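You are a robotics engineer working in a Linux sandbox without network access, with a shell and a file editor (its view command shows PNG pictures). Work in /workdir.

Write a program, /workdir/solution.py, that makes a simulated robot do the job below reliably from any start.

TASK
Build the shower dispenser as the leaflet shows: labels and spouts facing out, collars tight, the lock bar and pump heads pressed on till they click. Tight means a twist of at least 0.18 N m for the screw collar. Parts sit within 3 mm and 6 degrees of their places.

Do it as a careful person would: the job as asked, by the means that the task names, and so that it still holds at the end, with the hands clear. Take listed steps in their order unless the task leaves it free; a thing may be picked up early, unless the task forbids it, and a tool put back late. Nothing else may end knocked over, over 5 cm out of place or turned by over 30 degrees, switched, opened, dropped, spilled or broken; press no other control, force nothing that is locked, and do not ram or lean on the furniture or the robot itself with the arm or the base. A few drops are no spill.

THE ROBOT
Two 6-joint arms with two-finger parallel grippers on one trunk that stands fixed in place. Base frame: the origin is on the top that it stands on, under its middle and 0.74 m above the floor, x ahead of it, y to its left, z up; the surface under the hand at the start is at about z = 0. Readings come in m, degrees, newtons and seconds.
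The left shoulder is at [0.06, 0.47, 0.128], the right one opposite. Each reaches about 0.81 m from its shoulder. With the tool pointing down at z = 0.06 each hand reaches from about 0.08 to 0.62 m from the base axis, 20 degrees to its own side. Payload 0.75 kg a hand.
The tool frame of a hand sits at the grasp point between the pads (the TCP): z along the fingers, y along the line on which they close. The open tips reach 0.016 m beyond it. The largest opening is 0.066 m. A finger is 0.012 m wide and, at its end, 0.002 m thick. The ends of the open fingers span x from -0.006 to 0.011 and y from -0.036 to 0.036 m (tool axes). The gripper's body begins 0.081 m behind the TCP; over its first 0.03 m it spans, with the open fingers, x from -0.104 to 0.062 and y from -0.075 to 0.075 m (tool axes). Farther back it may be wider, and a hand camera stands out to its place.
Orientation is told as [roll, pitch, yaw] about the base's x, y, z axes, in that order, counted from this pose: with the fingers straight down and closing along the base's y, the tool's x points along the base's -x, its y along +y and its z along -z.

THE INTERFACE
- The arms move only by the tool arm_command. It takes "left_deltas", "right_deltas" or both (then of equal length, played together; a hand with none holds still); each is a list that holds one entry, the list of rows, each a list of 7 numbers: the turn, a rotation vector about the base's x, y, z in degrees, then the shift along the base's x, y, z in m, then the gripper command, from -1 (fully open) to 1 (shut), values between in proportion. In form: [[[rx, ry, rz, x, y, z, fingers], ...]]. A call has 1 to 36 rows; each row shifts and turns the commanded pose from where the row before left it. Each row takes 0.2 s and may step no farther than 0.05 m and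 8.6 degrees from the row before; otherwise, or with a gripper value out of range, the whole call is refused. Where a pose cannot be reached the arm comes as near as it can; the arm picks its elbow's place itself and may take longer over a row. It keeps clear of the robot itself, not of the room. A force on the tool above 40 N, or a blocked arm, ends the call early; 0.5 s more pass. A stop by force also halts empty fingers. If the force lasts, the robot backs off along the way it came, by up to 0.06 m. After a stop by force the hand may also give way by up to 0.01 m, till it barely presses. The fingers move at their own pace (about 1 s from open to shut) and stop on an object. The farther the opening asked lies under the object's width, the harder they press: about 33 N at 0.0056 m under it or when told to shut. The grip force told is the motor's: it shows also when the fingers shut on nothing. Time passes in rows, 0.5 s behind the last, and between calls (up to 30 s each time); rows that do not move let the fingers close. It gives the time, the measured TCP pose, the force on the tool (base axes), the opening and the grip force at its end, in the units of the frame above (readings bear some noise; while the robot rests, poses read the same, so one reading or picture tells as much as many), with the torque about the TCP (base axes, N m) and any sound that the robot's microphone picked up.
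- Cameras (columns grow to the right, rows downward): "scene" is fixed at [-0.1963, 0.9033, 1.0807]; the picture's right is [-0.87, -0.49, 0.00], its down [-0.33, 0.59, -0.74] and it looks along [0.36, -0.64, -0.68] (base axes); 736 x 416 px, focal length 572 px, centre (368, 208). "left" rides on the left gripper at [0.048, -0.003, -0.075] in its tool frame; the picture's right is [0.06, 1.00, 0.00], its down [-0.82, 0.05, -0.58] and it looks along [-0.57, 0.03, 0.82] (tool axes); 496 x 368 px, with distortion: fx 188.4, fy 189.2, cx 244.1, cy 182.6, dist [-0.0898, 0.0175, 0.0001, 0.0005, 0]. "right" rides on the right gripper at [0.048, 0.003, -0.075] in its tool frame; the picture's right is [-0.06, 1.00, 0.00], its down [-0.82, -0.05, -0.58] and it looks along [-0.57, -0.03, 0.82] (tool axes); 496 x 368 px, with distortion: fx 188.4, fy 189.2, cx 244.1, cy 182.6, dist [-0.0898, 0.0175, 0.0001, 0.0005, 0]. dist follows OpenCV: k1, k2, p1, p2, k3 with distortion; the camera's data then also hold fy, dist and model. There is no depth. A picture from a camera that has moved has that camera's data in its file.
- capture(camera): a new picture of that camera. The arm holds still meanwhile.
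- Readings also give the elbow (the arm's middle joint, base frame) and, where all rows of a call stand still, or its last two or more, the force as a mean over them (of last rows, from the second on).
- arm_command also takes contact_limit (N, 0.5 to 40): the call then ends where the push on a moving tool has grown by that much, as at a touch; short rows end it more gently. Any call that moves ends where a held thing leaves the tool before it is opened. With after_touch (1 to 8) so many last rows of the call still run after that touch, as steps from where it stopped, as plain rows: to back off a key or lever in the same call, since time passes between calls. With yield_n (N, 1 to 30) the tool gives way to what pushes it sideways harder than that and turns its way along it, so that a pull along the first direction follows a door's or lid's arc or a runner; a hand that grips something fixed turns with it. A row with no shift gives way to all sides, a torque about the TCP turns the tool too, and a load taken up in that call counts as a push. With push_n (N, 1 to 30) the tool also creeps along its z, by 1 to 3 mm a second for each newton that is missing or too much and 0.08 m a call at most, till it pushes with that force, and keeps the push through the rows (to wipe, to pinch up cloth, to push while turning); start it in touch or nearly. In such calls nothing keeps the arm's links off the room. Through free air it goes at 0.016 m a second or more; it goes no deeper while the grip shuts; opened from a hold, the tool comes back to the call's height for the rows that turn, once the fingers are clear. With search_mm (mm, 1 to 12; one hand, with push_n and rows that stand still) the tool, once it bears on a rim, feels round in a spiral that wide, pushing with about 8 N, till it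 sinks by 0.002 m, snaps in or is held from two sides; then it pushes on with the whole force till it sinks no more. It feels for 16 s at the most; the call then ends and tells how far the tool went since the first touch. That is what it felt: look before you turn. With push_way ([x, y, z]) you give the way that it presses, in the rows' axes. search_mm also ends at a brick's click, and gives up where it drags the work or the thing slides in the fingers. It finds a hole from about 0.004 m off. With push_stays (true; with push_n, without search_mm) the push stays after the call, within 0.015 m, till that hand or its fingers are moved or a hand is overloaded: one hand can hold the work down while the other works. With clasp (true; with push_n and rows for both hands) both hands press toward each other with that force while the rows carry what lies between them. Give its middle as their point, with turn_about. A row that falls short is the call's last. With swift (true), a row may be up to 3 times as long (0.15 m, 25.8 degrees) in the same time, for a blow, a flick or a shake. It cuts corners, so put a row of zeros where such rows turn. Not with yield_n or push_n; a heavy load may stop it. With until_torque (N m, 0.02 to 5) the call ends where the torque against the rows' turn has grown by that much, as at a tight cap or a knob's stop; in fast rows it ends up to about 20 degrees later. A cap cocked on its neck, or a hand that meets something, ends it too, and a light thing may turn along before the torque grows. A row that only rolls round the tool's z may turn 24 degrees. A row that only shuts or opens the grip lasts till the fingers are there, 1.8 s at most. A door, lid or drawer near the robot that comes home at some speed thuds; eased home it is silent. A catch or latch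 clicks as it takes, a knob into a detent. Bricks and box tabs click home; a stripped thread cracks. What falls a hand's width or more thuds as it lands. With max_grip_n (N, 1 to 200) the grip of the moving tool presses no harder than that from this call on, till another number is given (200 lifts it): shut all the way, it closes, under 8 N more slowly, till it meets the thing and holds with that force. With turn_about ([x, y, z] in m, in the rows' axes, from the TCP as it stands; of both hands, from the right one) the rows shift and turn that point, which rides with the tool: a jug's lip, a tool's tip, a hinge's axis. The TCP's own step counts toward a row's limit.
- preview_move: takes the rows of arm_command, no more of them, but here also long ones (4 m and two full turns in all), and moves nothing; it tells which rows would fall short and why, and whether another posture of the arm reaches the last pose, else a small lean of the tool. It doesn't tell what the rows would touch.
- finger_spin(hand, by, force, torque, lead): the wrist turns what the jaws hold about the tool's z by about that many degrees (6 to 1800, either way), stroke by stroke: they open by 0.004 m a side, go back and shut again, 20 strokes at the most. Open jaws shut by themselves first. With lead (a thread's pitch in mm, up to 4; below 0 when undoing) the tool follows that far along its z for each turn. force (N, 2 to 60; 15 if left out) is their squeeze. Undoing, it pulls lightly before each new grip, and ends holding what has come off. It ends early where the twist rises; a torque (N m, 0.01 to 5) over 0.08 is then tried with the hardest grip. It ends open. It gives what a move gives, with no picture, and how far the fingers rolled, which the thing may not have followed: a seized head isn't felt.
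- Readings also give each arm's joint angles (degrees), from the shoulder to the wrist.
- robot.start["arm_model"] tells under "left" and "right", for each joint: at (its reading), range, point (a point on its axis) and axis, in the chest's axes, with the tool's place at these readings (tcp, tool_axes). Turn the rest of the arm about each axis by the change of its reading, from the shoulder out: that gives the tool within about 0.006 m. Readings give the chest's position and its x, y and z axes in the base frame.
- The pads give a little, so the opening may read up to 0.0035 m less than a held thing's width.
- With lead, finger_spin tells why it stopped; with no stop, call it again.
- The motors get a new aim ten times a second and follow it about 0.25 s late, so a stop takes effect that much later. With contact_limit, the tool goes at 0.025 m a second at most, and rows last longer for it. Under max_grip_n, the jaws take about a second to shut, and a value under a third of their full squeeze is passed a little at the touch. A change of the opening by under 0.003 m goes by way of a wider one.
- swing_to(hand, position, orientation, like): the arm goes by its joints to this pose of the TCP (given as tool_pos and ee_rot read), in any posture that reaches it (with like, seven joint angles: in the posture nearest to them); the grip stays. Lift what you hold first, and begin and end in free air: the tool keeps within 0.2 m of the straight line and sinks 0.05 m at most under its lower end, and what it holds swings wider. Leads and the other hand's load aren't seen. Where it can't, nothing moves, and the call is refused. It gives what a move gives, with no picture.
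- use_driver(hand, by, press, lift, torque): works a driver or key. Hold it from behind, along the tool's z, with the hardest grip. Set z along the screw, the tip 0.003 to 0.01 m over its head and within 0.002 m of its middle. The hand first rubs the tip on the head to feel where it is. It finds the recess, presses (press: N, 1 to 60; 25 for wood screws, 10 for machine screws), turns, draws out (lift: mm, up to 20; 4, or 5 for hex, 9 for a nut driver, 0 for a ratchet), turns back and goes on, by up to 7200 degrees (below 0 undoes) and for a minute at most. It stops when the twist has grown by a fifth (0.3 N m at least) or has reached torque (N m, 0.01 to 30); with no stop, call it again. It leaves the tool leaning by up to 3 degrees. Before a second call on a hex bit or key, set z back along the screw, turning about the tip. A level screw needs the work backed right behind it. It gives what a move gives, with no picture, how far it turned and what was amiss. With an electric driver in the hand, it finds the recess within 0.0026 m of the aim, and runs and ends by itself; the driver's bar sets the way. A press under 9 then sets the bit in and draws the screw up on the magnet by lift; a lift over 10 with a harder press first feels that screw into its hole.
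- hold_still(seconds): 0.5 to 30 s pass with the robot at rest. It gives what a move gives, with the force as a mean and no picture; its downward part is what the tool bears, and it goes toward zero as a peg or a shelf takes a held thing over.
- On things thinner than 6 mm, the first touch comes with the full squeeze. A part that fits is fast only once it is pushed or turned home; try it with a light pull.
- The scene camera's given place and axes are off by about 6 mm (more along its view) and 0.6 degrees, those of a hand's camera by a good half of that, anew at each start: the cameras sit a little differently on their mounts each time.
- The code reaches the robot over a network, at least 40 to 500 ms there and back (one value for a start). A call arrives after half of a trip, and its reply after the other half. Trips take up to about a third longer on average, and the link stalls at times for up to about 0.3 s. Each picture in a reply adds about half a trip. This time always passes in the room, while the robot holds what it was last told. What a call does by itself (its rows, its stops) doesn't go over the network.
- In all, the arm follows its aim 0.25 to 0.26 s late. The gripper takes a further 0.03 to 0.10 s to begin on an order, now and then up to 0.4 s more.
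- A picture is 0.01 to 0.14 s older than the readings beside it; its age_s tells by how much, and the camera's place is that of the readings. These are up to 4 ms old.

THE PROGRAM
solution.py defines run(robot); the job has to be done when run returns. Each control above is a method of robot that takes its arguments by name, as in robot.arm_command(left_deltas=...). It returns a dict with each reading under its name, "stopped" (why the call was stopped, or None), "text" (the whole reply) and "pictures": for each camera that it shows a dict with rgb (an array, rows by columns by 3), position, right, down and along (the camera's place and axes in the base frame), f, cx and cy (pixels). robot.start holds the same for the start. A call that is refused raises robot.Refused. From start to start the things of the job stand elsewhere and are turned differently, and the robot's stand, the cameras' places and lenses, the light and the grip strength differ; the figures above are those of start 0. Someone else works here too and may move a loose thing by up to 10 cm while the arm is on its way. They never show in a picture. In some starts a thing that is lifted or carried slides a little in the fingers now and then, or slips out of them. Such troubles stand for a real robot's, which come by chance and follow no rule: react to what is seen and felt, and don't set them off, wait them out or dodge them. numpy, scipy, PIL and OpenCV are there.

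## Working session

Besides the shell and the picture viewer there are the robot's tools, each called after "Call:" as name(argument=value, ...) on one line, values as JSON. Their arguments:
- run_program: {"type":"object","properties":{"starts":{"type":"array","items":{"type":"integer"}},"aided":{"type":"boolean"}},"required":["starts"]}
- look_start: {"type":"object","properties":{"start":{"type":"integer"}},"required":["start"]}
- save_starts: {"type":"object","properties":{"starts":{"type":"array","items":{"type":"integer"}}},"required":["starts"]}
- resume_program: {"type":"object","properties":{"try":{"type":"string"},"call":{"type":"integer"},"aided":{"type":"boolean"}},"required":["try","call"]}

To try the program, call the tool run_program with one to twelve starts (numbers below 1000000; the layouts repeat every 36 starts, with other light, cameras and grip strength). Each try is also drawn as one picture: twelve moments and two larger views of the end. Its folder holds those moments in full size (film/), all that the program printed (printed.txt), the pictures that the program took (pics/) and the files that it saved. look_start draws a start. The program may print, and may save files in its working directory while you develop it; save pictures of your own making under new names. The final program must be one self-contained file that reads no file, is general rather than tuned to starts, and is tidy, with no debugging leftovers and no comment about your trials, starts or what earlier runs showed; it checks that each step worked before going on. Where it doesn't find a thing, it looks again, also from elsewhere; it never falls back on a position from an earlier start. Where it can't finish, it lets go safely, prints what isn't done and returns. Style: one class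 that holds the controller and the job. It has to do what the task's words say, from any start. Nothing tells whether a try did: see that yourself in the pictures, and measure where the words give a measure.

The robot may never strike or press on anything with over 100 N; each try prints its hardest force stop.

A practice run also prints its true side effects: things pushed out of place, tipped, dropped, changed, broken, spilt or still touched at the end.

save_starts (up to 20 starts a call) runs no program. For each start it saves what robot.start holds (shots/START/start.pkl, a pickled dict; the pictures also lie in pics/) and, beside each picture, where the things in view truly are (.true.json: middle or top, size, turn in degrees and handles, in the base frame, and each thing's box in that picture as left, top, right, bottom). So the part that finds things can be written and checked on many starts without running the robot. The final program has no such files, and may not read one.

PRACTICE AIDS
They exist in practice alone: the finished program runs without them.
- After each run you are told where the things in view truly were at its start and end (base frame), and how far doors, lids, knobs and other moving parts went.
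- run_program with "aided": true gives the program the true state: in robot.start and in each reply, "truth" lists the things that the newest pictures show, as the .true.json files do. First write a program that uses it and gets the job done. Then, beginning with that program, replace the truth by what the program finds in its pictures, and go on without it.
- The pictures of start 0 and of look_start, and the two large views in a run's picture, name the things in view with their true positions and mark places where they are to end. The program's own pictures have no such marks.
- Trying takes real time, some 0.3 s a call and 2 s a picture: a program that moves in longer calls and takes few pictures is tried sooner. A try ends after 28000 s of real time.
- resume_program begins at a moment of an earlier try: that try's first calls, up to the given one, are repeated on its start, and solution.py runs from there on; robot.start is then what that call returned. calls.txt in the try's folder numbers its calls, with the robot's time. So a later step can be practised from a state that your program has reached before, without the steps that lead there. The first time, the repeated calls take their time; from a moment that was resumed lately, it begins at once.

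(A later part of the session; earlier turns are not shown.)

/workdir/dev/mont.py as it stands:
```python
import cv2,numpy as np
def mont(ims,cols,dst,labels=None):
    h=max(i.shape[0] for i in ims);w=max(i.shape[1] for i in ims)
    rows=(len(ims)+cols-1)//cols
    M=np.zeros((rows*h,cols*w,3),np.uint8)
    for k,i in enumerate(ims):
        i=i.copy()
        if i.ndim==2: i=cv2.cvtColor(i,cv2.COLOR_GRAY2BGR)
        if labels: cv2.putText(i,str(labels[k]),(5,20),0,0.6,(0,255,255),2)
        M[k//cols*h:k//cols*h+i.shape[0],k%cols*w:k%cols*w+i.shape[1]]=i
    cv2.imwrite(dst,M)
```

```bash
cd /workdir && cat src/o_move.py src/f_plan.py dev/dbg.py dev/ex8.py
```

```text
    # -- handling

    def grasp_costs(self, thing, pose, rise, among=slice(None)):
        """For each arm, how awkward each grasp is with the thing at a pose."""
        handling = PARTS[thing.kind]
        things = self.obstacles(thing) + [Record(shape=thing.shape, pose=pose)]
        costs = {hand: np.full(len(handling.grasps), np.inf) for hand in self.arms}
        for hand, arm in self.arms.items():
            costs[hand][among] = column_costs(arm, pose @ handling.grasps[among], handling.opening, rise, things)
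        return costs

    def best_move(self, thing, taking, leaving):
        options = [Record(arm=arm, cost=cost, take=take, leave=leave) for hand, arm in self.arms.items()
                   for cost, take, leave in [pair_grasps(PARTS[thing.kind], taking[hand], leaving[hand])]]
        return min(options, key=lambda option: option.cost)

    def spots(self, thing):
        """Places where a thing can wait: poses, each with the thing that it would sit on."""
        if thing.kind == "pump":
            places = [(bottle.pose @ frame(BOTTLE_TOP * UP), bottle) for bottle in self.every(*BAYS) if bottle.done]
            places += [(rack.pose @ frame((0, k * RACK_PITCH, RACK_TOP)), rack) for rack in self.every("rack") for k in (-1, 0, 1)]
            return [(pose, seat) for pose, seat in places if all(apart(pose, pump.pose) > 0.02 for pump in self.every("pump"))]
        poses = upright(self.random.uniform((0.08, -0.4, 0), (0.48, 0.4, 0), (1500, 3)), self.random.uniform(-np.pi, np.pi, 1500))
        balls = PARTS[thing.kind].balls
        room = distance_to(gather(self.obstacles(thing)[1:]), carry(poses, balls[:, :3]).reshape(-1, 3)).reshape(len(poses), -1)
        poses = poses[(room - balls[:, 3]).min(1) > 0.025]
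        poses = poses[np.argsort(np.abs(poses[:, 1, 3]) * self.random.uniform(0, 1, len(poses)) ** 2)]
        return [(pose, None) for pose in poses[:60]]

    def plan_move(self, thing, goal, seat):
        """The next move that brings a thing toward its goal: straight there, or to a place between."""
        handling = PARTS[thing.kind]
        taking = self.grasp_costs(thing, thing.pose, handling.rise if thing.seat else HOVER)
        leaving = self.grasp_costs(thing, goal, handling.rise)
        best = self.best_move(thing, taking, leaving)
        best.goal, best.seat = goal, seat
        useful = np.isfinite([*taking.values(), *leaving.values()]).any(0) | handling.spins
        for spot, under in self.spots(thing) if best.cost > RELAY_COST + 1 else []:
            there = self.grasp_costs(thing, spot, handling.rise if under else HOVER, useful)
            first = self.best_move(thing, taking, there)
            first.cost += RELAY_COST + self.best_move(thing, there, leaving).cost
            if first.cost < best.cost:
                best, first.goal, first.seat = first, spot, under
        if not np.isfinite(best.cost):
            raise Setback(f"no grasp brings the {thing.kind} to its place")
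        return best

    def pick(self, arm, thing, grasp):
        """Takes a thing from above and lifts it clear."""
        handling = PARTS[thing.kind]
        arm.asked = handling.opening
        self.travel(arm, motor_joints(arm, raised(thing.pose @ grasp, HOVER)))
        fit = self.sight(thing, self.look(arm))
        self.log("pick sight", thing, fit)
        if fit.match < 0.5:
            raise Setback(f"the {thing.kind} is not where it was")
        thing.pose = fit.pose
        target = thing.pose @ grasp
        self.glide(arm, raised(target, 0.012))
        self.lower(arm, target, stride=0.005)
        self.settle(arm, target, within=0.0012, tries=3)
        self.log("at", self.miss(arm, target))
        self.set_fingers(arm, 0)
        self.log("width", arm.opening)
        if not -0.007 < arm.opening - handling.width < 0.003:
            self.set_fingers(arm, handling.opening)
            self.glide(arm, raised(target, HOVER))
            raise Setback(f"the fingers missed the {thing.kind}")
        arm.held, arm.hold = thing, inverse(self.tool(arm)) @ thing.pose
        arm.hold[1, 3] -= (arm.hold @ grasp)[1, 3]
        self.glide(arm, raised(self.tool(arm), handling.rise if thing.seat else 0.03))
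        thing.seat = None

    def vantage(self, arm, above, point):
        """Joint angles near a pose above a seat from which the held thing hides little of the seat."""
        local = carry(inverse(above), point)
        way = unit(above[:3, 0] * (1, 1, 0))
        shift = np.clip((local[0] - 0.036) / (above[:3, 0] @ way), -0.04, 0.03)
        joints = motor_joints(arm, shifted(above, np.outer(shift * np.linspace(0, 1, 9), way)))
        fine = (joint_margin(joints) > 3 * DEG) & (clearance(arm, joints, self.balls(arm), self.obstacles(arm.held)) > 0.003)
        return joints[np.cumprod(fine[1:]).sum()]

    def approach(self, arm, goal, seat):
        """Carries the held thing over its goal and looks at both. Gives the tool's pose at the goal."""
        thing = arm.held
        above = raised(goal @ inverse(arm.hold), PARTS[thing.kind].rise if seat else HOVER)
        self.travel(arm, self.vantage(arm, above, goal[:3, 3]))
        view, hold = self.look(arm), arm.hold
        fit = self.sight_held(arm, view)
        self.log("held", thing, fit, hold)
        if seat is not None:
            fit = self.sight(seat, view)
            self.log("seat", seat, fit)
            if fit.match > 0.45:
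                goal = fit.pose @ inverse(seat.pose) @ goal
        self.glide(arm, raised(goal @ inverse(arm.hold), PARTS[thing.kind].rise if seat else HOVER))
        return goal @ inverse(arm.hold)

    def let_go(self, arm, seat):
        """Opens the fingers and rises clear of the thing."""
        thing, arm.held = arm.held, None
        thing.pose, thing.seat = self.tool(arm) @ arm.hold, seat
        self.set_fingers(arm, PARTS[thing.kind].opening)
        self.glide(arm, raised(self.tool(arm), 0.055 if seat else HOVER))

    def set_bottle(self, arm, target):
        foot = arm.hold[:3, 3]
        self.glide(arm, raised(target, 0.048))
        self.settle(arm, raised(target, 0.044), foot, 0.0008)
        self.log("entry", self.miss(arm, target, foot))
        left = self.lower(arm, raised(target, 0.028), foot, 0.005)
        self.log("in", left, self.miss(arm, target, foot))
        self.glide(arm, raised(target, 0.005), 0.008)
        left = self.lower(arm, raised(target, -0.002), foot)
        self.log("down", left, self.miss(arm, target, foot))

    def set_pump(self, arm, target):
        tube_end, flange = carry(arm.hold, TUBE_END * UP), arm.hold[:3, 3]
        self.settle(arm, raised(target, 0.133), tube_end, 0.0015)
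        self.log("entry", self.miss(arm, target, tube_end))
        self.log("", Record(kind='pump',pose=self.tool(arm)@arm.hold,shape=arm.held.shape), self.sight_held(arm, self.look(arm)))
        left = self.lower(arm, raised(target, 0.115), tube_end, 0.006)
        self.glide(arm, raised(target, 0.035), 0.01)
        left = self.lower(arm, raised(target, -0.002), flange, 0.007)
        self.log("down", left, self.miss(arm, target, flange))

    def bring(self, thing, goal, seat, put):
        """Moves a thing to its goal, by way of a place between where it must."""
        for _ in range(3):
            move = self.plan_move(thing, goal, seat)
            arm, grasps = move.arm, PARTS[thing.kind].grasps
            self.log("move", thing.kind, arm.hand, move.cost, divmod(move.take, PARTS[thing.kind].sides), divmod(move.leave, PARTS[thing.kind].sides), move.goal is goal)
            self.pick(arm, thing, grasps[move.take])
            target = self.approach(arm, move.goal @ grasps[move.leave] @ inverse(grasps[move.take]), move.seat)
            if move.seat is not None:
                put(arm, target)
            else:
                self.glide(arm, raised(target, 0.008))
                self.lower(arm, raised(target, -0.0015))
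            self.let_go(arm, move.seat)
            fit = self.sight(thing, self.look(arm))
            self.log("left", thing, fit)
            thing.pose = fit.pose
            if move.goal is goal:
                thing.done = True
                return


# ---------------------------------------------------------------- planning
# The arm and what it holds are modelled as balls: centre and radius.

OPEN = 0.066
PINCH = np.array([0.003, 0, 0.008])
HOVER = 0.04
BODY_BALLS = np.array([(0, y, -0.096, 0.022) for y in (-0.06, -0.03, 0, 0.03, 0.06)] + [
    (0.05, 0, -0.087, 0.019), (0.028, 0, -0.1, 0.018), (-0.08, 0, -0.124, 0.034), (-0.045, 0, -0.136, 0.032),
    (0, 0, -0.125, 0.042), (0, 0, -0.16, 0.046), (0, 0, -0.2, 0.05)])
FIXTURES = [Record(kind="fixture", pose=np.eye(4), shape=shape([], solids)) for solids in (
    [block(2, 2, -1, 0)], [cylinder(0.05, 0, 0.06), cylinder(0.035, 0, 1)],
    *([cylinder(0.08, 0, 0.012, *at[:2]), cylinder(0.058, 0, 0.15, *at[:2]), block(0.08, 0.045, 0, 0.06, at[0] - 0.08, at[1])]
      for at in SHOULDER.values()))]


def part(height, width, rise, balls, yaws=np.arange(0, 360, 15), spins=False):
    """How a part is handled: pinched at a height, from these sides; lifted by rise out of its seat."""
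    leans = np.array([0, 10, 20, 30, 40, 50, 60, -15, -30]) * DEG
    grasps = tool_at(height * UP, np.array(yaws)[None] * DEG, leans[:, None]) @ frame(-PINCH)
    return Record(grasps=grasps.reshape(-1, 4, 4), sides=len(yaws), width=width, opening=min(width + 0.018, OPEN),
                  rise=rise, balls=np.array(balls, float), spins=spins)


BOTTLE_PART = part(0.136, 0.0256, 0.052, [(0, 0, z, 0.032) for z in (0.026, 0.05, 0.075, 0.1)])
PARTS = {**dict.fromkeys(COLOURS, BOTTLE_PART),
         "pump": part(0.0145, 0.0136, 0.137, [(0, 0, -0.003, 0.014)] + [(0, 0, z, 0.008) for z in np.linspace(-0.12, -0.02, 8)],
                      spins=True),
         "collar": part(0.0115, 0.0344, 0.06, [(x, y, 0.009, 0.012) for x, y, _ in circle(0, 0.008, 4)], spins=True),
         "bar": part(0.0085, 0.054, 0.068, [(x, y, 0.003, 0.011) for x, y, _ in lattice([-0.018, 0.018], np.linspace(-0.123, 0.123, 13), [0])],
                     yaws=(90, 270)),
         "head": part(0.013, 0.0252, HOVER, [(0, 0, 0.011, 0.014), (-0.02, 0, 0.018, 0.006), (-0.032, 0, 0.018, 0.006)],
                      yaws=[k + yaw for k in (0, 180) for yaw in range(-36, 37, 12)])}


def hand_balls(opening):
    z = np.array([15.5, 12.5, 9, 4, -2, -10, -20, -32, -46, -62, -76]) / 1000
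    inner, outer = np.interp(z, [-0.045, -0.005], [0.005, 0]), np.interp(z, [-0.042, 0.017], [0.024, 0.0018])
    radius = (outer - inner) / 2
    back = np.interp(z, [-0.076, -0.052, 0.0154], [-0.018, -0.0237, -0.002]) + 0.7 * radius
    front = np.interp(z, [-0.076, -0.042, 0.0174], [0.021, 0.024, 0.009]) - 0.7 * radius
    return np.vstack([np.c_[x, side * (opening / 2 + inner + radius), z, radius]
                      for x in (back, front) for side in (-1, 1)] + [BODY_BALLS])


def clearance(arm, joints, balls, things, far=0.03):
    """For each set of joint angles, the least gap (up to far) between the arm and some things."""
    elbow, wrist, tool = arm_chain(arm.hand, joints + arm.offsets)
    links = [elbow + (end - elbow) * share for end, shares in ((wrist, (0, 0.2, 0.4, 0.6, 0.8)), (SHOULDER[arm.hand], (0.2, 0.4)))
             for share in shares]
    points = carry(arm.foot, np.concatenate([carry(tool, balls[:, :3]), np.stack(links, 1)], 1).reshape(-1, 3))
    radii = np.tile(np.r_[balls[:, 3], [0.045] * len(links)], len(joints))
    gaps = np.full(len(points), far)
    for thing in things:
        corners = carry(thing.pose, np.vstack(thing.shape.hulls))
        low, high, near = corners.min(0) - far, corners.max(0) + far, np.flatnonzero(points[:, 2] - radii < corners[:, 2].max() + far)
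        near = near[((points[near] + radii[near, None] > low) & (points[near] - radii[near, None] < high)).all(1)]
        if len(near):
            gaps[near] = np.minimum(gaps[near], distance_to(gather([thing]), points[near]) - radii[near])
    return gaps.reshape(len(joints), -1).min(1, initial=far)


def column_costs(arm, tools, opening, rise, things):
    """How awkward it is to come straight down from rise to each tool pose; infinite where it can't be."""
    heights = np.r_[0, 0.012, np.linspace(0.026, rise, int(rise / 0.025) + 1)]
    joints = motor_joints(arm, frame(tools[:, None, :3, 3] + heights[:, None] * UP, tools[:, None, :3, :3]))
    margin = joint_margin(joints).min(1)
    usable = (margin > 3 * DEG) & (np.ptp(joints, axis=1).max(1) < 70 * DEG)
    costs = np.full(len(tools), np.inf)
    if usable.any():
        gaps = clearance(arm, joints[usable].reshape(-1, 6), hand_balls(opening), things).reshape(usable.sum(), -1)
        room = gaps[:, 1:].min(1)
        costs[usable] = np.where((gaps[:, 0] > -0.0012) & (room > 0.0015), 3 * ramp(room, 0.007, 0.0015), np.inf)
    lean = np.arccos(np.clip(-tools[:, 2, 2], -1, 1))
    return costs + (lean / (30 * DEG)) ** 2 + ramp(margin, 15 * DEG, 3 * DEG) + 0.2 * (joints[:, 0, 5] / np.pi) ** 2


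def pair_grasps(handling, taking, leaving):
    """The cheapest cost of taking a part and leaving it, and the index of the grasp at each end."""
    sides = handling.sides if handling.spins else 1
    taking, leaving = taking.reshape(-1, sides), leaving.reshape(-1, sides)
    total = taking.min(1) + leaving.min(1)
    best = total.argmin()
    return total[best], best * sides + taking[best].argmin(), best * sides + leaving[best].argmin()


def plan_path(arm, goal, balls, things, random):
    """The corners of a free path through joint space that keeps high where it can, or None."""
    ends = np.array([arm.joints, goal])
    poses = true_tool(arm, ends)
    end_room = clearance(arm, ends, balls, things)

    def free(joints):
        away = np.linalg.norm(true_tool(arm, joints)[:, None, :3, 3] - poses[:, :3, 3], axis=2)
        away += 0.03 * np.abs(joints[:, None] - ends).max(2)
        return clearance(arm, joints, balls, things) >= np.minimum((end_room - 0.003 + 0.12 * away).min(1), 0.022)

    for count in (150, 600):
        share = np.clip(random.uniform(-0.6, 1.6, (4 * count, 1)), 0, 1)
        middle = true_tool(arm, ends[0] + share * (ends[1] - ends[0]))
        shifts = random.normal(0, 0.06, (4 * count, 3)) * (1, 1, 0) + random.uniform(0, 0.3, (4 * count, 1)) * UP
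        shifts += random.uniform(0, 0.4, (4 * count, 1)) ** 2 * 2 * (SHOULDER[arm.hand] - middle[:, :3, 3]) * (1, 1, 0)
        lifts = [raised(pose, height) for pose in poses for height in (0.02, 0.05, 0.09, 0.13, 0.17, 0.21)]
        nodes = motor_joints(arm, np.concatenate([lifts, shifted(middle, shifts)]))
        nodes = nodes[joint_margin(nodes) > 3 * DEG]
        nodes = np.vstack([ends, nodes[free(nodes)][:count]])
        tools = true_tool(arm, nodes)
        low = ramp((carry(tools, balls[:, :3])[..., 2] - balls[:, 3]).min(1), 0.17, 0.12)
        offsets = tools[:, None, :3, 3] - tools[:, :3, 3]
        costs = (np.linalg.norm(offsets, axis=2) + 0.05 * np.linalg.norm(nodes[:, None] - nodes, axis=2) + 0.04
                 + 3 * np.maximum(low[:, None], low) * np.linalg.norm(offsets[..., :2], axis=2))
        passed = set()
        for _ in range(2 * count):
            before, route = dijkstra(costs, indices=1, return_predecessors=True)[1], [0]
            while before[route[-1]] >= 0:
                route.append(before[route[-1]])
            if len(route) == 1:
                break
            for a, b in zip(route, route[1:]):
                if (a, b) not in passed and not free(spaced(arm.hand, nodes[[a, b]], 0.008, 3 * DEG)).all():
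                    costs[a, b] = costs[b, a] = 0
                    break
                passed.add((a, b))
            else:
                return nodes[route]
    return None


def choose_look(arm, lens, points, normals, things, balls, distance, random):
    """Joint angles from which the camera shows most of some points well, and how well (0 to 1).

    lens is any picture of that camera; normals, where not zero, tell which way each point faces.
    """
    count = 3000
    aim = points[random.integers(len(points), size=count)]
    yaw, lean = random.uniform(-np.pi, np.pi, count), random.uniform(-15, 45, count) * DEG
    tools = tool_at(np.zeros((count, 3)), yaw, lean)
    cameras = tools @ arm.mount
    sight = unit(np.c_[random.uniform(-0.3, 0.3, count), random.uniform(-0.6, -0.1, count), np.ones(count)])
    eyes = aim - (cameras[:, :3, :3] @ sight[..., None])[..., 0] * distance * random.uniform(0.8, 1.7, (count, 1))
    tools[:, :3, 3] = eyes - cameras[:, :3, 3]
    joints = motor_joints(arm, tools)
    usable = np.flatnonzero((joint_margin(joints) > 6 * DEG) & (tools[:, 2, 3] > 0.17))[:250]
    if len(usable):
        usable = usable[clearance(arm, joints[usable], balls, things) > 0.025]
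    blockers, best = gather(things), (None, 0)
    for k in usable:
        pixels = project(lens, carry(lens.pose @ inverse(tools[k] @ arm.mount), points))
        rays = eyes[k] - points
        span = np.linalg.norm(rays, axis=1)
        worth = (1 - read_map(lens.mask, pixels)) * np.minimum(distance / span, 1)
        worth *= np.where(normals.any(1), ramp((rays * normals).sum(1) / span, 0.15, 0.55), 1)
        penalty = 1 - 0.03 * np.abs(joints[k] - arm.joints).max()
        if worth.mean() * penalty > best[1]:
            best = max(best, (joints[k], (worth * ~hidden_by(blockers, eyes[k], points)).mean() * penalty), key=lambda pair: pair[1])
    return best
import sys,pickle,time,os,traceback
np.set_printoptions(suppress=True,linewidth=200,precision=1)
class Proxy:
    def __init__(s,robot): s.robot=robot;s.start=robot.start;s.Refused=robot.Refused;s.n=0;s.truth={};s.out=lambda *a:None
    def __getattr__(s,name):
        def call(**k):
            r=getattr(s.robot,name)(**k);s.n+=1;s.last=r
            if name=='capture' and r.get('truth'): s.truth=r['truth']
            if name!='capture':
                odd={a:b for a,b in r.items() if b and not a.startswith(('left','right','chest','clock','text','truth','pictures'))}
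                if odd: s.out('  #',name,odd)
            return r
        return call
def fmt(x):
    if isinstance(x,(float,np.floating)): return '%.1f'%(x*1e3) if abs(x)<.2 else '%.1f'%x
    if isinstance(x,tuple): return '('+' '.join(map(fmt,x))+')'
    return str(x)
class Dev(DispenserBuilder):
    quiet=False
    def __init__(s,robot):
        super().__init__(Proxy(robot));s.robot.out=s.log;s.file=open('log.txt','w');s.last_view=None;s.shots=0
    def log(s,tag,*a):
        if len(a)>1 and hasattr(a[1],'match'):
            t,f=a[:2]
            d=step_between(t.pose,f.pose) if len(a)==2 else step_between(s.last_view.tool@a[2],f.pose)
            a=(t.kind,'m%.2f/%d'%(f.match,f.seen),d[:3]/DEG,d[3:]*1e3);s.snap(tag,[Record(shape=t.shape,pose=f.pose)])
        line=f'{s.robot.n} {tag} '+' '.join(map(fmt,a));s.file.write(line+'\n');s.file.flush()
        if not s.quiet: print(line)
    def aim(s,arm,aims,**k):
        q,l=arm.joints.copy(),arm.lead.copy();r=super().aim(arm,aims,**k)
        with open('aims.pkl','ab') as f: pickle.dump((s.robot.n,arm.hand,sys._getframe(1).f_code.co_name,sys._getframe(2).f_code.co_name,q,l,aims[-1],arm.joints.copy(),arm.force.copy()),f)
        return r
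    def picture(s,arm):
        s.last_view=super().picture(arm);return s.last_view
    def snap(s,tag,things,v=None):
        v=v or s.last_view;im=cv2.resize((255*(v.image[...,::-1]/255.)**.7).astype(np.uint8),None,fx=2,fy=2,interpolation=cv2.INTER_CUBIC);S=gather(things)
        for t in things:
            P=edge_points(t.shape.edges,t.pose,v.pose[:3,3])[0];P=P[~hidden_by(S,v.pose[:3,3],P)]
            for u in project(v,P):
                if abs(u).max()<2000: cv2.circle(im,tuple((((u+.5)*2-.5)*16).astype(int)),14,(0,0,255),-1,16,4)
        cv2.imwrite('s%04d_%s.jpg'%(s.robot.n,tag.replace(' ','_')),im)
    def save(s,name):
        d={k:v for k,v in vars(s).items() if k not in('robot','file','reading','last_view')}
        keep=[(v,v.image,v.colours) for v in s.views+[a.lens for a in s.arms.values()]]
        for v,im,_ in keep: v.image=im.astype(np.uint8);v.colours=None
        pickle.dump((s.robot.n,d),open(name+'.state','wb'))
        for v,im,c in keep: v.image=im;v.colours=c
        s.log('saved',name,'t',round(s.reading['clock']),'cpu',round(time.process_time()))
    def load(s,path):
        s.robot.n,d=pickle.load(open(path,'rb'));vars(s).update(d)
        for v in s.views: v.image=v.image.astype(np.float32);v.colours=colour_maps(v.image,s.arms[v.hand].table)
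        for t in s.things: t.shape=SHAPES.get(t.kind,CRADLE)
        if 'left_tool_pos' in s.robot.start: s.note(s.robot.start)
def run(robot):
    B=Dev(robot);B.quiet=True;B.survey();B.save('survey')
    for k in BAYS: B.face(B.every(k)[0])
    for k,y in BAYS.items(): B.bring(B.every(k)[0],B.cradle.pose@frame((0,y,CRADLE_FLOOR)),B.cradle,B.set_bottle)
    pumps=sorted(B.every('pump'),key=lambda t:-t.pose[1,3])
    for k,p in zip(BAYS,pumps):
        b=B.every(k)[0];B.bring(p,b.pose@frame(BOTTLE_TOP*UP),b,B.set_pump)
    B.quiet=False;B.save('pumps')
```

```bash
cd /workdir && cat src/c_vis.py src/d_cal.py src/e_find.py
```

```text
# ---------------------------------------------------------------- pictures

def project(view, points):
    local = (points - view.pose[:3, 3]) @ view.pose[:3, :3]
    depth = np.maximum(local[..., 2], 1e-3)
    x, y = local[..., 0] / depth, local[..., 1] / depth
    square = np.minimum(x * x + y * y, 6)
    k1, k2, p1, p2 = view.dist[:4]
    gain = 1 + square * (k1 + k2 * square) + 2 * (p1 * y + p2 * x)
    return np.stack([(x * gain + p2 * square) * view.focal[0] + view.centre[0],
                     (y * gain + p1 * square) * view.focal[1] + view.centre[1]], -1)


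def read_map(image, pixels):
    """Values of a one-channel map at pixels; its border row stands for all that lies outside."""
    rows, columns = image.shape
    return image[np.clip(pixels[..., 1] + 0.5, 0, rows - 1).astype(np.intp),
                 np.clip(pixels[..., 0] + 0.5, 0, columns - 1).astype(np.intp)]


def paint_hull(view, mask, corners):
    """Marks what a convex body covers in a picture."""
    local = (corners - view.pose[:3, 3]) @ view.pose[:3, :3]
    if (local[:, 2] < 0.003).all():
        return
    if (local[:, 2] < 0.003).any():
        local = between(np.repeat(local, len(local), 0), np.tile(local, (len(local), 1)), 12).reshape(-1, 3)
        local = local[local[:, 2] > 0.003]
    if len(local) < 3:
        return
    hull = cv2.convexHull((local[:, :2] / local[:, 2:]).astype(np.float32))[:, 0]
    rim = np.swapaxes(between(hull, np.roll(hull, -1, 0), 16), 0, 1).reshape(-1, 2)
    pixels = project(view, carry(view.pose, np.c_[rim, np.ones(len(rim))]))
    cv2.fillPoly(mask, [np.clip(pixels, -5000, 5000).round().astype(np.int32)], 1)


def finger_mask(view):
    """Pixels that the fingers or the picture's border spoil."""
    mask = np.zeros(view.image.shape[:2], np.uint8)
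    for side in (-1, 1):
        for corners in FINGER_PARTS:
            paint_hull(view, mask, carry(view.tool, corners * (1, side, 1) + (0, side * view.opening / 2, 0)))
    mask = cv2.dilate(mask, np.ones((5, 5)))
    mask[:3] = mask[-12:] = mask[:, :3] = mask[:, -3:] = 1
    return mask


def cover_mask(view, things):
    """Pixels that the fingers or some known things take up."""
    mask = np.zeros_like(view.mask)
    for thing in things:
        for corners in thing.shape.hulls:
            paint_hull(view, mask, carry(thing.pose, corners))
    return cv2.dilate(mask, np.ones((5, 5))) | view.mask


def log_colours(image):
    return np.log(cv2.GaussianBlur(image, (0, 0), 0.8) + 10)


def table_colour(image):
    """Log colour of the bluish table, from the part of a picture above the fingers."""
    colours = log_colours(image)[:135:2, 40:-40:2].reshape(-1, 3)
    warmth = colours[:, 0] - colours[:, 2]
    return np.median(colours[warmth < np.quantile(warmth, 0.5)], 0)


def ramp(value, low, high):
    return np.clip((value - low) / (high - low), 0, 1)


def colour_maps(image, table):
    """How well each pixel (0 to 1) fits each colour of the job, judged against the table's."""
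    red, green, blue = np.moveaxis(log_colours(image) - table.astype(np.float32), -1, 0)
    warmth, greenness = red - blue, green - (red + blue) / 2
    bluish = ramp(warmth, 0.19, 0.09)
    is_green = ramp(greenness, 0.1, 0.2) * ramp(warmth, 0.4, 0.3)
    plain = (1 - bluish) * ramp(warmth, 0.68, 0.55) * (1 - is_green)
    on_table = bluish * (1 - is_green)
    light = green - np.median(green[on_table > 0.5]) if (on_table > 0.5).any() else green
    dark = ramp(light, -0.3, -0.55)
    shine = ramp(light, 0.3, 0.5) * ramp(warmth, 0.68, 0.55) * (1 - is_green)
    maps = dict(table=on_table * (1 - shine), plain=np.maximum(plain, shine), green=is_green, dark=dark * (1 - is_green),
                pale=np.maximum(plain * ramp(light, -0.6, -0.3), shine),
                wood=ramp(warmth, 0.55, 0.68) * ramp(warmth, 1.45, 1.2), orange=ramp(warmth, 0.7, 1.1))
    maps.update(warmth=warmth, light=light)
    return maps


def edge_points(edges, pose, eye):
    """Edge samples in the base frame as seen from the eye: points, directions, outward normals."""
    points, along, outward = carry(pose, edges[:, :3]), edges[:, 3:6] @ pose[:3, :3].T, edges[:, 6:9] @ pose[:3, :3].T
    radius = edges[:, 9:10]
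    sight = eye - points
    sight -= along * (sight * along).sum(1, keepdims=True)
    span = np.linalg.norm(sight, axis=1, keepdims=True) + 1e-9
    sideways = np.cross(along, sight / span) * np.sign(radius)
    sine = np.minimum(np.abs(radius) / span, 0.99)
    points = points + np.abs(radius) * (sideways * np.sqrt(1 - sine ** 2) + sight / span * sine)
    return points, along, np.where(radius != 0, sideways, outward)


def trace_edges(view, points, along, outward, contrast, reach):
    """Looks across each edge for the picture's own edge: its offset in pixels, normal and weight."""
    pixels = project(view, points)
    tangent = unit(project(view, points + along * 1e-4) - pixels)
    normal = tangent[:, ::-1] * (-1, 1)
    normal *= np.where(((project(view, points + outward * 1e-4) - pixels) * normal).sum(1) < 0, -1, 1)[:, None]
    steps = np.arange(-2 * int(reach + 2), 2 * int(reach + 2) + 1) * 0.5
    grid = (pixels[:, None, None] + steps[:, None, None] * normal[:, None, None]
            + np.array([-1.0, 0, 1])[:, None] * tangent[:, None, None]).reshape(len(pixels), -1, 2)
    profile = cv2.remap(view.image, grid.astype(np.float32), None, cv2.INTER_CUBIC, borderMode=cv2.BORDER_REPLICATE)
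    profile = profile.reshape(len(pixels), len(steps), 3, 3).mean(2)
    slope = (profile[:, 3:] + profile[:, 2:-1] - profile[:, 1:-2] - profile[:, :-3]) / 2
    steps = steps[1:-2] + 0.25
    grey = slope.mean(2)
    strength = np.hypot(np.where(contrast[:, None] == 0, grey, np.maximum(-contrast[:, None] * grey, 0)),
                        2 * np.linalg.norm(slope - grey[..., None], axis=2))
    peak = (strength[:, 1:-1] >= strength[:, :-2]) & (strength[:, 1:-1] > strength[:, 2:])
    merit = peak * np.sqrt(strength[:, 1:-1]) * np.exp(-0.5 * (steps[1:-1] / (0.6 * reach)) ** 2)
    row, best = np.arange(len(pixels)), merit.argmax(1) + 1
    before, at, after = strength[row, best - 1], strength[row, best], strength[row, best + 1]
    offset = steps[best] + 0.25 * (before - after) / np.minimum(before - 2 * at + after, -1e-6)
    weight = ramp(at, 2, 10) * (np.abs(offset) < reach) * (merit.max(1) > 0)
    return np.clip(offset, -reach, reach), normal, weight


def fit_pose(thing, views, slack, others=(), reaches=(5, 3.5, 2.5, 2, 1.5), prior=None, masked=True):
    """Fits a thing's edges to pictures, within slack (three turns, three shifts) of a prior pose.

    Gives the pose, its covariance, the number of edge samples in view and the share that fit.
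    """
    edges, pose = thing.shape.edges, thing.pose
    prior = pose if prior is None else prior
    stiffness = np.diag(1 / np.asarray(slack, float) ** 2) if np.ndim(slack) == 1 else np.linalg.inv(slack)
    blockers = gather(others)
    in_view = []
    for view in views:
        points = edge_points(edges, pose, view.pose[:3, 3])[0]
        pixels = project(view, points)
        free = read_map(view.mask, pixels) == 0 if masked else (pixels[:, 1] > 4) & (pixels[:, 1] < len(view.mask) - 4)
        if free.any():
            free[free] = ~hidden_by(blockers, view.pose[:3, 3], points[free])
        in_view.append(np.flatnonzero(free))
    seen = matched = 0
    information = stiffness
    for reach in reaches:
        information, pull = stiffness.copy(), stiffness @ step_between(pose, prior)
        own = gather([Record(shape=thing.shape, pose=pose)])
        seen = matched = 0
        for view, chosen in zip(views, in_view):
            if len(chosen) < 4:
                continue
            points, along, outward = edge_points(edges[chosen], pose, view.pose[:3, 3])
            keep = ~hidden_by(own, view.pose[:3, 3], points)
            if not keep.any():
                continue
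            points = points[keep]
            offset, normal, weight = trace_edges(view, points, along[keep], outward[keep], edges[chosen[keep], 10], reach)
            pixels = project(view, points)
            gain = ((project(view, points + 1e-5 * np.eye(3)[:, None]) - pixels) * normal).sum(-1).T / 1e-5
            slope = np.c_[np.cross(points - pose[:3, 3], gain), gain]
            trust = weight / (1 + (offset / (0.3 * reach)) ** 2)
            information += slope.T @ (slope * trust[:, None])
            pull += slope.T @ (trust * offset)
            seen += len(points)
            matched += (np.minimum(3 * weight, 1) * (np.abs(offset) < 0.8)).sum()
        pose = nudged(pose, np.linalg.solve(information, pull))
    return Record(pose=pose, spread=np.linalg.inv(information), seen=seen, match=matched / max(seen, 1))


def colour_score(views, masks, probes, poses):
    """For each pose, how well the pictures' colours agree with a shape's probes (-1 to 1)."""
    total, weights = np.zeros(len(poses)), np.full(len(poses), 0.3)
    for view, mask in zip(views, masks):
        middle = project(view, poses[:, :3, 3])
        near = np.flatnonzero((np.abs(middle - view.centre) < view.centre + 60).all(1))
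        agree, count = np.zeros(len(near)), np.zeros(len(near))
        for points, colour, weight in probes:
            pixels = project(view, carry(poses[near], points))
            free = 1 - read_map(mask, pixels)
            value = read_map(view.colours[colour.removeprefix("not ")], pixels)
            agree += weight * (free * (2 * value - 1)).mean(1) * (-1 if colour.startswith("not ") else 1)
            count += weight * free.mean(1)
        whole = sum(weight for _, _, weight in probes)
        weight = (count / whole) ** 2 * np.minimum(0.3 / np.linalg.norm(poses[near, :3, 3] - view.pose[:3, 3], axis=1), 1.5) ** 2
        total[near] += weight * agree / np.maximum(count, 1e-6)
        weights[near] += weight
    return total / weights


def search(model, views, masks, area, count, height=0.0):
    """The best-looking poses for a shape within area (x from, x to, y from, y to), with their scores."""
    cells = lattice(np.arange(area[0], area[1], model.cell), np.arange(area[2], area[3], model.cell), [height])
    for probes, most in (([(points[:1], *rest) for points, *rest in model.core], 6000), (model.core, model.places)):
        merit = colour_score(views, masks, probes, frame(cells))
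        cells = cells[np.argsort(-merit)[:min(most, (merit > -0.1).sum())]]
    poses = upright(cells[:, None], between(-model.period / 2, model.period / 2, model.yaws)).reshape(-1, 4, 4)
    scores = colour_score(views, masks, model.probes, poses)
    best = []
    while len(best) < count and scores.max(initial=0) > 0.1:
        best.append(Record(pose=poses[scores.argmax()], score=scores.max()))
        scores[np.linalg.norm(poses[:, :2, 3] - best[-1].pose[:2, 3], axis=1) < 0.02] = 0
    return best


# ------------------------------------------------------------- calibration
# The readings come from the motors, so each joint is off by a small angle; the arm's foot and
# its camera sit a little off too. All this is found from pictures of the fingers and the cradle.

ERROR_SPREAD = np.r_[np.array([1.2, 1.0, 1.2, 3.0, 2.0, 2.0]) * DEG, [0.4 * DEG] * 3, [0.005] * 3,
                     0.3 * DEG, 0.3 * DEG, 0.01 * DEG, 0.003, 0.003, 0.001]
CRADLE, CRADLE_AREA = cradle_shape(), (0.12, 0.42, -0.3, 0.3)


def set_errors(arm, errors):
    """errors: six joint offsets, then a step of the camera, then a step of the arm's foot."""
    shoulder = frame(SHOULDER[arm.hand])
    arm.offsets = errors[:6]
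    arm.mount = CAMERA_MOUNT[arm.hand] @ nudged(np.eye(4), errors[6:12])
    arm.foot = nudged(shoulder, errors[12:]) @ inverse(shoulder)


def true_tool(arm, joints):
    """Where the tool truly is when the motors read these joint angles."""
    return arm.foot @ tool_pose(arm.hand, joints + arm.offsets)


def motor_joints(arm, pose):
    """What the motors read when the tool truly is at this pose."""
    return joints_for(arm.hand, inverse(arm.foot) @ pose) - arm.offsets


def settle_view(view, arm):
    """Gives a picture the camera pose, and the finger mask, that the arm's calibration implies."""
    view.tool = true_tool(arm, view.joints)
    view.pose = view.tool @ arm.mount
    view.mask = finger_mask(view)


def sighting(view, fit, wobble):
    """A fitted pose as seen from the camera, weighted for a camera pose that wobbles a little."""
    lever = np.eye(6)
    lever[3:, :3] = np.cross(np.eye(3), fit.pose[:3, 3] - view.pose[:3, 3]).T
    spread = fit.spread + lever @ np.diag(np.repeat(wobble, 3) ** 2) @ lever.T
    back = np.kron(np.eye(2), fit.pose[:3, :3])
    return Record(view=view, seen=inverse(view.pose) @ fit.pose, worth=fit.seen * fit.match ** 4,
                  weight=np.linalg.inv(np.linalg.cholesky(back.T @ spread @ back)))


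def sight_fingers(views):
    """Where the open fingers are, seen from their camera; the median picture drops the background."""
    view = Record(**{**vars(views[0]), "image": np.median([one.image for one in views], 0)})
    fingers = finger_shape(np.mean([one.opening for one in views]))
    across = np.linspace(-0.009, 0.009, 19)
    poses = shifted(view.tool, lattice(across, across, 2 * across) @ view.pose[:3, :3].T)
    light = log_colours(view.image).mean(2)
    inside, outside = (read_map(light, project(view, carry(poses, fingers.edges[:, :3] + k * fingers.edges[:, 6:9])))
                       for k in (-0.001, 0.001))
    best = poses[np.minimum(outside - inside, 0.5).mean(1).argmax()]
    fit = fit_pose(Record(shape=fingers, pose=best), [view], [0.5 * DEG] * 3 + [0.01] * 3, masked=False)
    return sighting(view, fit, (0.05 * DEG, 0.0002)) if fit.match > 0.7 else None


def sight_cradle(view, guesses, slack, reaches):
    fits = [fit_pose(Record(shape=CRADLE, pose=pose), [view], slack, reaches=reaches) for pose in guesses]
    fits = [fit for fit in fits if fit.seen > 80 and fit.match > 0.55]
    if not fits:
        return None
    fit = max(fits, key=lambda one: one.match)
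    fit.pose = fit.pose @ upright((0, 0, 0), np.pi * (fit.pose[0, 0] < 0))
    return sighting(view, fit, (0.07 * DEG, 0.0003))


def calibrate(arms, cradle, sightings):
    """Sets the arms' errors and the cradle's pose so as to explain the sightings best."""
    groups = [(arm, [one for one in sightings if one.view.hand == arm.hand]) for arm in arms.values()]
    ordered = [one for arm, own in groups for one in [arm.fingers] + own]
    weights = np.array([one.weight for one in ordered])

    def misfits(values):
        cradle.pose = upright((*values[:2], 0), values[2])
        errors = []
        for (arm, own), part in zip(groups, values[3:].reshape(2, -1)):
            set_errors(arm, part)
            errors.append(arm.mount @ arm.fingers.seen[None])
            if own:
                tools = true_tool(arm, np.array([one.view.joints for one in own]))
                errors.append(inverse(cradle.pose) @ tools @ arm.mount @ np.array([one.seen for one in own]))
        errors = np.concatenate(errors)
        return (weights @ np.c_[rotvec(errors[:, :3, :3]), errors[:, :3, 3]][..., None])[..., 0]

    spread = np.r_[10, 10, 10, ERROR_SPREAD, ERROR_SPREAD]
    values = np.r_[cradle.pose[:2, 3], yaw_of(cradle.pose), np.zeros(2 * len(ERROR_SPREAD))]
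    for scale in (1e3, 30, 10, 5, 4, 4):
        misfit = misfits(values)
        trust = np.repeat(1 / (1 + (misfit ** 2).sum(1) / scale ** 2), 6)
        slope = np.array([(misfits(values + 1e-6 * one) - misfit).ravel() / 1e-6 for one in np.eye(len(values))])
        values -= np.linalg.solve(slope * trust @ slope.T + np.diag(spread ** -2.0),
                                  slope * trust @ misfit.ravel() + values / spread ** 2)
    for one, misfit in zip(ordered, misfits(values)):
        one.misfit = np.linalg.norm(misfit)


def calibrate_on_cradle(arms, views):
    """Finds the cradle in the pictures and calibrates both arms on it. Gives it and its sightings."""
    sightings = []
    for view in views:
        guesses = [one.pose for one in search(CRADLE, [view], [view.mask], CRADLE_AREA, 3) if one.score > 0.3]
        sightings.append(sight_cradle(view, guesses, [4 * DEG] * 3 + [0.015] * 3, (9, 7, 5, 4, 3, 2, 2, 1.5)))
    sightings = sorted(filter(None, sightings), key=lambda one: -one.worth)
    if not sightings:
        return None, []
    cradle = Record(kind="cradle", shape=CRADLE, pose=sightings[0].view.pose @ sightings[0].seen)
    sightings = [one for one in sightings if apart(one.view.pose @ one.seen, cradle.pose) < 0.05]
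    calibrate(arms, cradle, sightings)
    for view in views:
        settle_view(view, arms[view.hand])
    sightings = list(filter(None, (sight_cradle(view, [cradle.pose], [1.5 * DEG] * 3 + [0.005] * 3, (4, 3, 2, 1.5, 1.5))
                                   for view in views)))
    calibrate(arms, cradle, sightings)
    for view in views:
        settle_view(view, arms[view.hand])
    return cradle, [one for one in sightings if one.misfit < 6]


# ----------------------------------------------------------------- finding

COLOURS = {"orange": "orange", "white": "pale", "green": "green"}
SHAPES = {"leaflet": leaflet_shape(), "rack": rack_shape(), "pump": pump_shape(), "rest": rest_shape(),
          **{name: bottle_shape(colour) for name, colour in COLOURS.items()},
          "bar": bar_shape(), "collar": collar_shape(), "head": head_shape()}
TABLE = (-0.06, 0.7, -0.76, 0.76)
AREAS = {"leaflet": (0.45, 0.8, -0.5, 0.5)}
GOOD_MATCH = 0.55
LABEL_WARMTH = {"orange": -0.45, "white": 0.11, "green": 0.3}


def on_table(shift, yaw=12 * DEG, lean=0.05 * DEG, height=0.0005):
    """Slack for a thing that stands on something level."""
    return np.array([lean, lean, yaw, shift, shift, height])


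def facing(views, pose, limit=0.5, most=8):
    """The pictures that show a place from nearest."""
    def distance(view):
        return np.linalg.norm(view.pose[:3, 3] - pose[:3, 3]) + 0.1 * read_map(view.mask, project(view, pose[:3, 3]))
    return sorted((view for view in views if distance(view) < limit
                   and (np.abs(project(view, pose[:3, 3]) - view.centre) < view.centre + 60).all()), key=distance)[:most]


def trial_poses(kind, pose):
    """Where to begin fitting a thing that a search put at this pose."""
    if kind == "bar":
        return [pose @ frame(z * UP, turn(1, roll * DEG)) for z, roll in ((0, 0), (0.013, 0), (0.007, 15), (0.007, -15))]
    step = SHAPES[kind].cell
    return [nudged(pose, np.array([0, 0, yaw * DEG, x * step, y * step, 0]))
            for yaw, x, y in ((0, 0, 0), (6, 1, 0), (-6, -1, 0), (-3, 0, 1), (3, 0, -1))]


def fit_thing(kind, pose, views, known):
    """The best fit of a thing's edges near a pose."""
    slack = on_table(0.008, 6 * DEG, 6 * DEG, 0.006) if kind == "bar" else on_table(2 * SHAPES[kind].cell)
    views, best = facing(views, pose, 0.65 if kind == "leaflet" else 0.5), None
    for start in trial_poses(kind, pose):
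        fit = fit_pose(Record(shape=SHAPES[kind], pose=start), views, slack, known, (7, 5, 3.5, 2.5, 2, 1.5))
        if best is None or fit.match > best.match:
            best = fit
        if best.match > 0.7:
            break
    return Record(kind=kind, shape=SHAPES[kind], **vars(best))


def find(kind, views, known, wanted=1, area=None, height=0.0):
    """Up to so many things of a kind that the pictures show, other than the known things."""
    masks, found = [cover_mask(view, known) for view in views], []
    for guess in search(SHAPES[kind], views, masks, area or AREAS.get(kind, TABLE), wanted + 3, height):
        if len(found) < wanted and guess.score > 0.25 and all(apart(guess.pose, one.pose) > 0.024 for one in found):
            thing = fit_thing(kind, guess.pose, views, known)
            if thing.match > GOOD_MATCH and thing.seen > 0.4 * len(thing.shape.edges) and all(
                    apart(thing.pose, one.pose) > 0.02 for one in found):
                found.append(thing)
    return found


def label_marks(bottle):
    """For each face of a bottle, points on its label, below it and above it."""
    across = np.linspace(-0.013, 0.013, 7)
    faces = bottle.pose @ upright((0, 0, 0), np.arange(4) * np.pi / 2)
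    return [[carry(face, lattice([-0.0255], across, heights))
             for heights in (np.linspace(0.066, 0.104, 8), [0.045, 0.052], [0.115, 0.118])] for face in faces], faces


def label_scores(bottle, views, known):
    """For each face of a bottle, how like a label it looks (0 to 1), or NaN where no picture tells."""
    blockers, scores = gather(known), np.full(4, np.nan)
    for k, (marks, face) in enumerate(zip(*label_marks(bottle))):
        points, values = np.vstack(marks), []
        for view in views:
            sight = view.pose[:3, 3] - marks[0].mean(0)
            size = -sight @ face[:3, 0] / (sight @ sight)
            if (size > 0.6 and read_map(view.mask, project(view, points)).mean() < 0.1
                    and hidden_by(blockers, view.pose[:3, 3], points).mean() < 0.1):
                on, below, above = (np.median(read_map(view.colours["warmth"], project(view, one))) for one in marks)
                values.append((ramp((on - (below + above) / 2) / LABEL_WARMTH[bottle.kind], 0, 1), size ** 2))
        if values:
            scores[k] = np.average([value for value, _ in values], weights=[weight for _, weight in values])
    return scores


def label_face(scores):
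    """The face that bears the label, if the scores settle it."""
    if (scores > 0.65).sum() == 1 and (scores > 0.5).sum() == 1:
        return int(np.nanargmax(scores))
    if (scores < 0.35).sum() == 3 and not (scores < 0.35).all():
        return int(np.argmin(scores < 0.35))
    return None
```

```bash
cd /workdir && cat runs/016_start3/log.txt | cut -c1-150; cat dev/ex7.py dev/sh.py dev/lib.py; ls runs/016_start3 | head -80
```

```text
60 saved survey t 95 cpu 37
60 move orange left 79.5 (0 1) (0 1) True
62 pick sight orange m0.88/65 [ 0.   0.1 -0.9] [-0.4 -0.3 -0.4]
66 at (0.3 -0.4)
67 width 25.4
71 held orange m0.91/51 [0.2 0.3 0. ] [-1.   0.2  0.2]
71 seat cradle m0.93/186 [-0.   0.1  0. ] [ 0.2  0.2 -0.5]
74 entry (0.7 42.6)
77 in -1.5 (1.2 26.5)
81 down 3.3 (2.6 1.3)
84 left orange m0.91/65 [ 0.3  0.3 -0.8] [-1.6  1.1 -0.8]
84 move white left 25.7 (0 16) (0 16) True
86 pick sight white m0.96/80 [-0.   0.1 -1.2] [-0.3 -0.2  0.1]
90 at (0.5 -0.1)
91 width 25.9
97 held white m0.90/70 [-0.  -0.1  2.6] [ 0.1 -0.2 -0.4]
97 seat cradle m0.89/92 [ 0.  -0.  -0.1] [ 0.4 -0.   0.4]
100 entry (0.7 45.9)
104 in -0.8 (0.6 27.2)
109 down 3.9 (1.3 1.9)
112 left white m0.93/80 [0.1 0.1 0.5] [-0.2  0.4  0.4]
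112 move green left 0.3 (1 0) (1 0) True
114 pick sight green m0.82/65 [-0.2 -0.1  0.5] [ 0.2 -1.5 -0.7]
118 at (0.2 -0.3)
119 width 26.1
125 held green m0.83/50 [-0.1  0.4 -0.4] [-1.7 -0.3  0.8]
125 seat cradle m0.93/153 [0.1 0.  0.1] [-0.   0.2  0. ]
131 entry (0.7 44.6)
134 in -4.8 (1.3 23.2)
140 down 3.4 (2.5 1.4)
143 left green m0.87/60 [ 0.5  0.2 -0.2] [-0.4  0.6 -0.2]
143 move pump right 4.3 (4 2) (4 5) True
147 pick sight pump m0.91/46 [ 0.2  0.1 -0.1] [-0.1  0.1  0.3]
150 at (1.0 0.2)
151 width 12.7
156 held pump m0.42/41 [-2.4  1.2 -0.3] [-0.5 -0.7 -0.1]
156 seat orange m0.81/32 [-0.1  0.1  0.3] [-1.4  1.1  0.1]
157 entry (1.4 134.4)
158  pump m0.40/41 [-2.1  1.  -0.2] [-0.1  1.3  0.3]
169 down 11.3 (3.3 9.3)
172 left pump m0.39/40 [0.3 0.  0.7] [-1.  -1.   0.6]
172 move pump right 2.0 (3 3) (3 5) True
175 pick sight pump m0.92/49 [ 0.2  0.2 -0.1] [-0.2  0.2  0.4]
181 at (0.6 -0.6)
182 width 12.4
187 held pump m0.82/37 [-1.6  0.6 -0.1] [-0.9 -2.1 -1.6]
187 seat white m0.91/52 [0.1 0.1 0.2] [-2.2 -0.2  0. ]
194 entry (0.6 133.1)
195  pump m0.81/39 [-1.   0.4  0. ] [-0.1  1.  -0.2]
209 down -0.1 (1.7 -2.1)
212 left pump m0.89/38 [0.2 0.1 0.1] [ 0.2 -0.6  0.3]
212 move pump right 0.7 (7 20) (7 14) True
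215 pick sight pump m0.82/42 [-0.1  0.3 -0.2] [ 0.3 -0.3  0. ]
221 at (0.6 -0.3)
222 width 12.4
228 held pump m0.91/22 [ 0.9 -1.8  0. ] [-0.6 -0.3  0.1]
228 seat green m1.00/40 [ 0.1 -0.2  0.1] [ 1.2  0.4 -0.4]
234 entry (1.1 134.3)
235  pump m0.91/22 [ 0.1 -0.5  0.2] [1.  0.2 0.1]
248 down 2.4 (0.4 0.4)
251 left pump m0.93/42 [-0.2 -0.1  0.4] [-0.  -0.2  0.3]
251 saved pumps t 406 cpu 43
import pickle,time
def run(robot):
    np.set_printoptions(suppress=True,linewidth=200,precision=1)
    B=DispenserBuilder(robot);L,R=B.arms.values();rng=np.random.default_rng(int(robot.start['left_tool_pos'][0]*1e4))
    def go(a,P): B.follow(a,spaced(a.hand,[a.joints,joints_for(a.hand,P)],.036,7*DEG)[1:])
    for a in (L,R): s=SIDE[a.hand];go(a,tool_at((.3,.42*s,.27),-90*DEG*s))
    def settle(arm,pose,rows,gain,frac,damp,sink):
        weights = 1 / np.array([DEG, DEG, DEG, 0.0002, 0.0002, 0.001 if not sink else .0003]);damping = 1 / (np.array(damp) * DEG);offs=[]
        for attempt in range(5):
            now=B.tool(arm);error=step_between(now,pose);offs.append(np.linalg.norm(error[3:5])*1e3)
            if attempt==4: break
            if sink: error[5]=-sink/gain
            elif offs[-1]<.4: continue
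            slope = np.array([step_between(now, true_tool(arm, arm.joints + 1e-5 * one)) / 1e-5 for one in np.eye(6)]).T * weights[:, None]
            change=gain*np.linalg.solve(slope.T@slope+np.diag(damping**2),slope.T@(error*weights))
            low,high=joint_slack(arm.hand,arm.joints);edge=np.where(change>0,high,low);take=(edge-arm.lead)*frac*ramp(abs(change),.03*DEG,.1*DEG)
            q0=arm.joints.copy();a0=q0+arm.lead;a1=a0+change+take
            st=step_between(tool_pose(arm.hand,a0),tool_pose(arm.hand,a1));B.send(arm,[st/rows]*rows+[np.zeros(6)])
            arm.lead=np.clip(a1-arm.joints,low,high)
        return offs
    D1=[1,.25,.3,1.5,1,3];D2=[.3,.05,.05,1.5,1,3];D3=[1,3,3,1.5,3,3]
    variants=[(1,.7,.5,D1,0),(4,.7,.5,D1,0),(4,.9,.8,D1,0),(2,.8,0,D1,0),(3,.8,.4,D2,0),(2,.7,.5,D3,.003),(2,.8,0,D3,.003)];res={i:[] for i in range(len(variants))}
    for a in (R,L):
        s=SIDE[a.hand]
        for k in range(21):
            P=tool_at((rng.uniform(.22,.33),s*rng.uniform(0.05,.3),.25),-s*rng.uniform(30,100)*DEG,rng.uniform(5,30)*DEG)
            go(a,raised(P,.02));B.glide(a,P);P=shifted(P,np.r_[rng.normal(0,.001,2),0]);res[k%7].append(settle(a,P,*variants[k%7]))
        go(a,tool_at((.3,.42*s,.27),-90*DEG*s))
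    pickle.dump((variants,res),open('log.pkl','wb'))
import sys,glob,cv2;sys.path.insert(0,'/workdir/dev')
from mont import mont
run=glob.glob(f'/workdir/runs/{sys.argv[1]}*')[0];box=(250,60,750,480);ims=[];lab=[]
for a in sys.argv[2:]:
    if a=='full': box=(0,0,992,600);continue
    n,_,t=a.partition(':');f=sorted(glob.glob(f'{run}/s{int(n):04d}_{t}*'))[0];im=cv2.imread(f)[box[1]:box[3],box[0]:box[2]]
    ims.append(im if box[0] else cv2.resize(im,None,fx=.6,fy=.6,interpolation=cv2.INTER_AREA));lab.append(a)
mont(ims,min(3,len(ims)),'/workdir/v/a.png',lab)
import os;os.environ["OMP_NUM_THREADS"]=os.environ["OPENBLAS_NUM_THREADS"]="1"
import sys,pickle,glob,time,json
sys.path.insert(0,'/workdir/dev')
open('/workdir/v/all.py','w').write(SRC:=''.join(open(f).read() for f in sorted(glob.glob('/workdir/src/[a-z]_*.py'))));exec(compile(SRC,'/workdir/v/all.py','exec'),globals())
from mont import mont
np.set_printoptions(suppress=True,linewidth=220,precision=2)
def mkview(pic,hand,opening,table=None):
    u,_,v=np.linalg.svd(np.c_[pic['right'],pic['down'],pic['along']]);C=frame(pic['position'],u@v)
    w=Record(hand=hand,image=pic['rgb'].astype(np.float32),pose=C,tool=C@inverse(CAMERA_MOUNT[hand]),opening=opening,dist=np.array(pic['dist']),focal=np.array([pic['f'],pic['fy']]),centre=np.array([pic['cx'],pic['cy']]))
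    w.joints=joints_for(hand,w.tool);w.mask=finger_mask(w)
    if table is not None: w.colours=colour_maps(w.image,table)
    return w
def draw(v,things,s=2,box=None,gamma=.8,mask=False,others=None):
    x0,y0,x1,y1=box or (0,0,496,368)
    im=(255*(v.image[...,::-1]/255.)**gamma)
    if mask: im[v.mask>0]=im[v.mask>0]*.7+(0,60,0)
    im=cv2.resize(im[y0:y1,x0:x1].astype(np.uint8),None,fx=s,fy=s,interpolation=cv2.INTER_CUBIC)
    S=gather(things if others is None else others)
    for t in things:
        P=edge_points(t.shape.edges,t.pose,v.pose[:3,3])[0];P=P[~hidden_by(S,v.pose[:3,3],P)]
        for u in project(v,P):
            if abs(u).max()<2000: cv2.circle(im,tuple((((u-(x0,y0)+.5)*s-.5)*16).astype(int)),14,(0,0,255),-1,16,4)
    return im
def state(path):
    B=DispenserBuilder.__new__(DispenserBuilder);n,d=pickle.load(open(path,'rb'));vars(B).update(d);B.log=lambda *a:None
    for v in B.views: v.image=v.image.astype(np.float32);v.colours=colour_maps(v.image,B.arms[v.hand].table)
    for t in B.things: t.shape=SHAPES.get(t.kind,CRADLE)
    return B
aims.pkl
calls.txt
film
film.png
log.txt
pics
printed.txt
pumps.state
s0062_pick_sight.jpg
s0071_held.jpg
s0071_seat.jpg
s0084_left.jpg
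s0086_pick_sight.jpg
s0097_held.jpg
s0097_seat.jpg
s0112_left.jpg
s0114_pick_sight.jpg
s0125_held.jpg
s0125_seat.jpg
s0143_left.jpg
s0147_pick_sight.jpg
s0156_held.jpg
s0156_seat.jpg
s0158_.jpg
s0172_left.jpg
s0175_pick_sight.jpg
s0187_held.jpg
s0187_seat.jpg
s0195_.jpg
s0212_left.jpg
s0215_pick_sight.jpg
s0228_held.jpg
s0228_seat.jpg
s0235_.jpg
s0251_left.jpg
solution.py
survey.state
```

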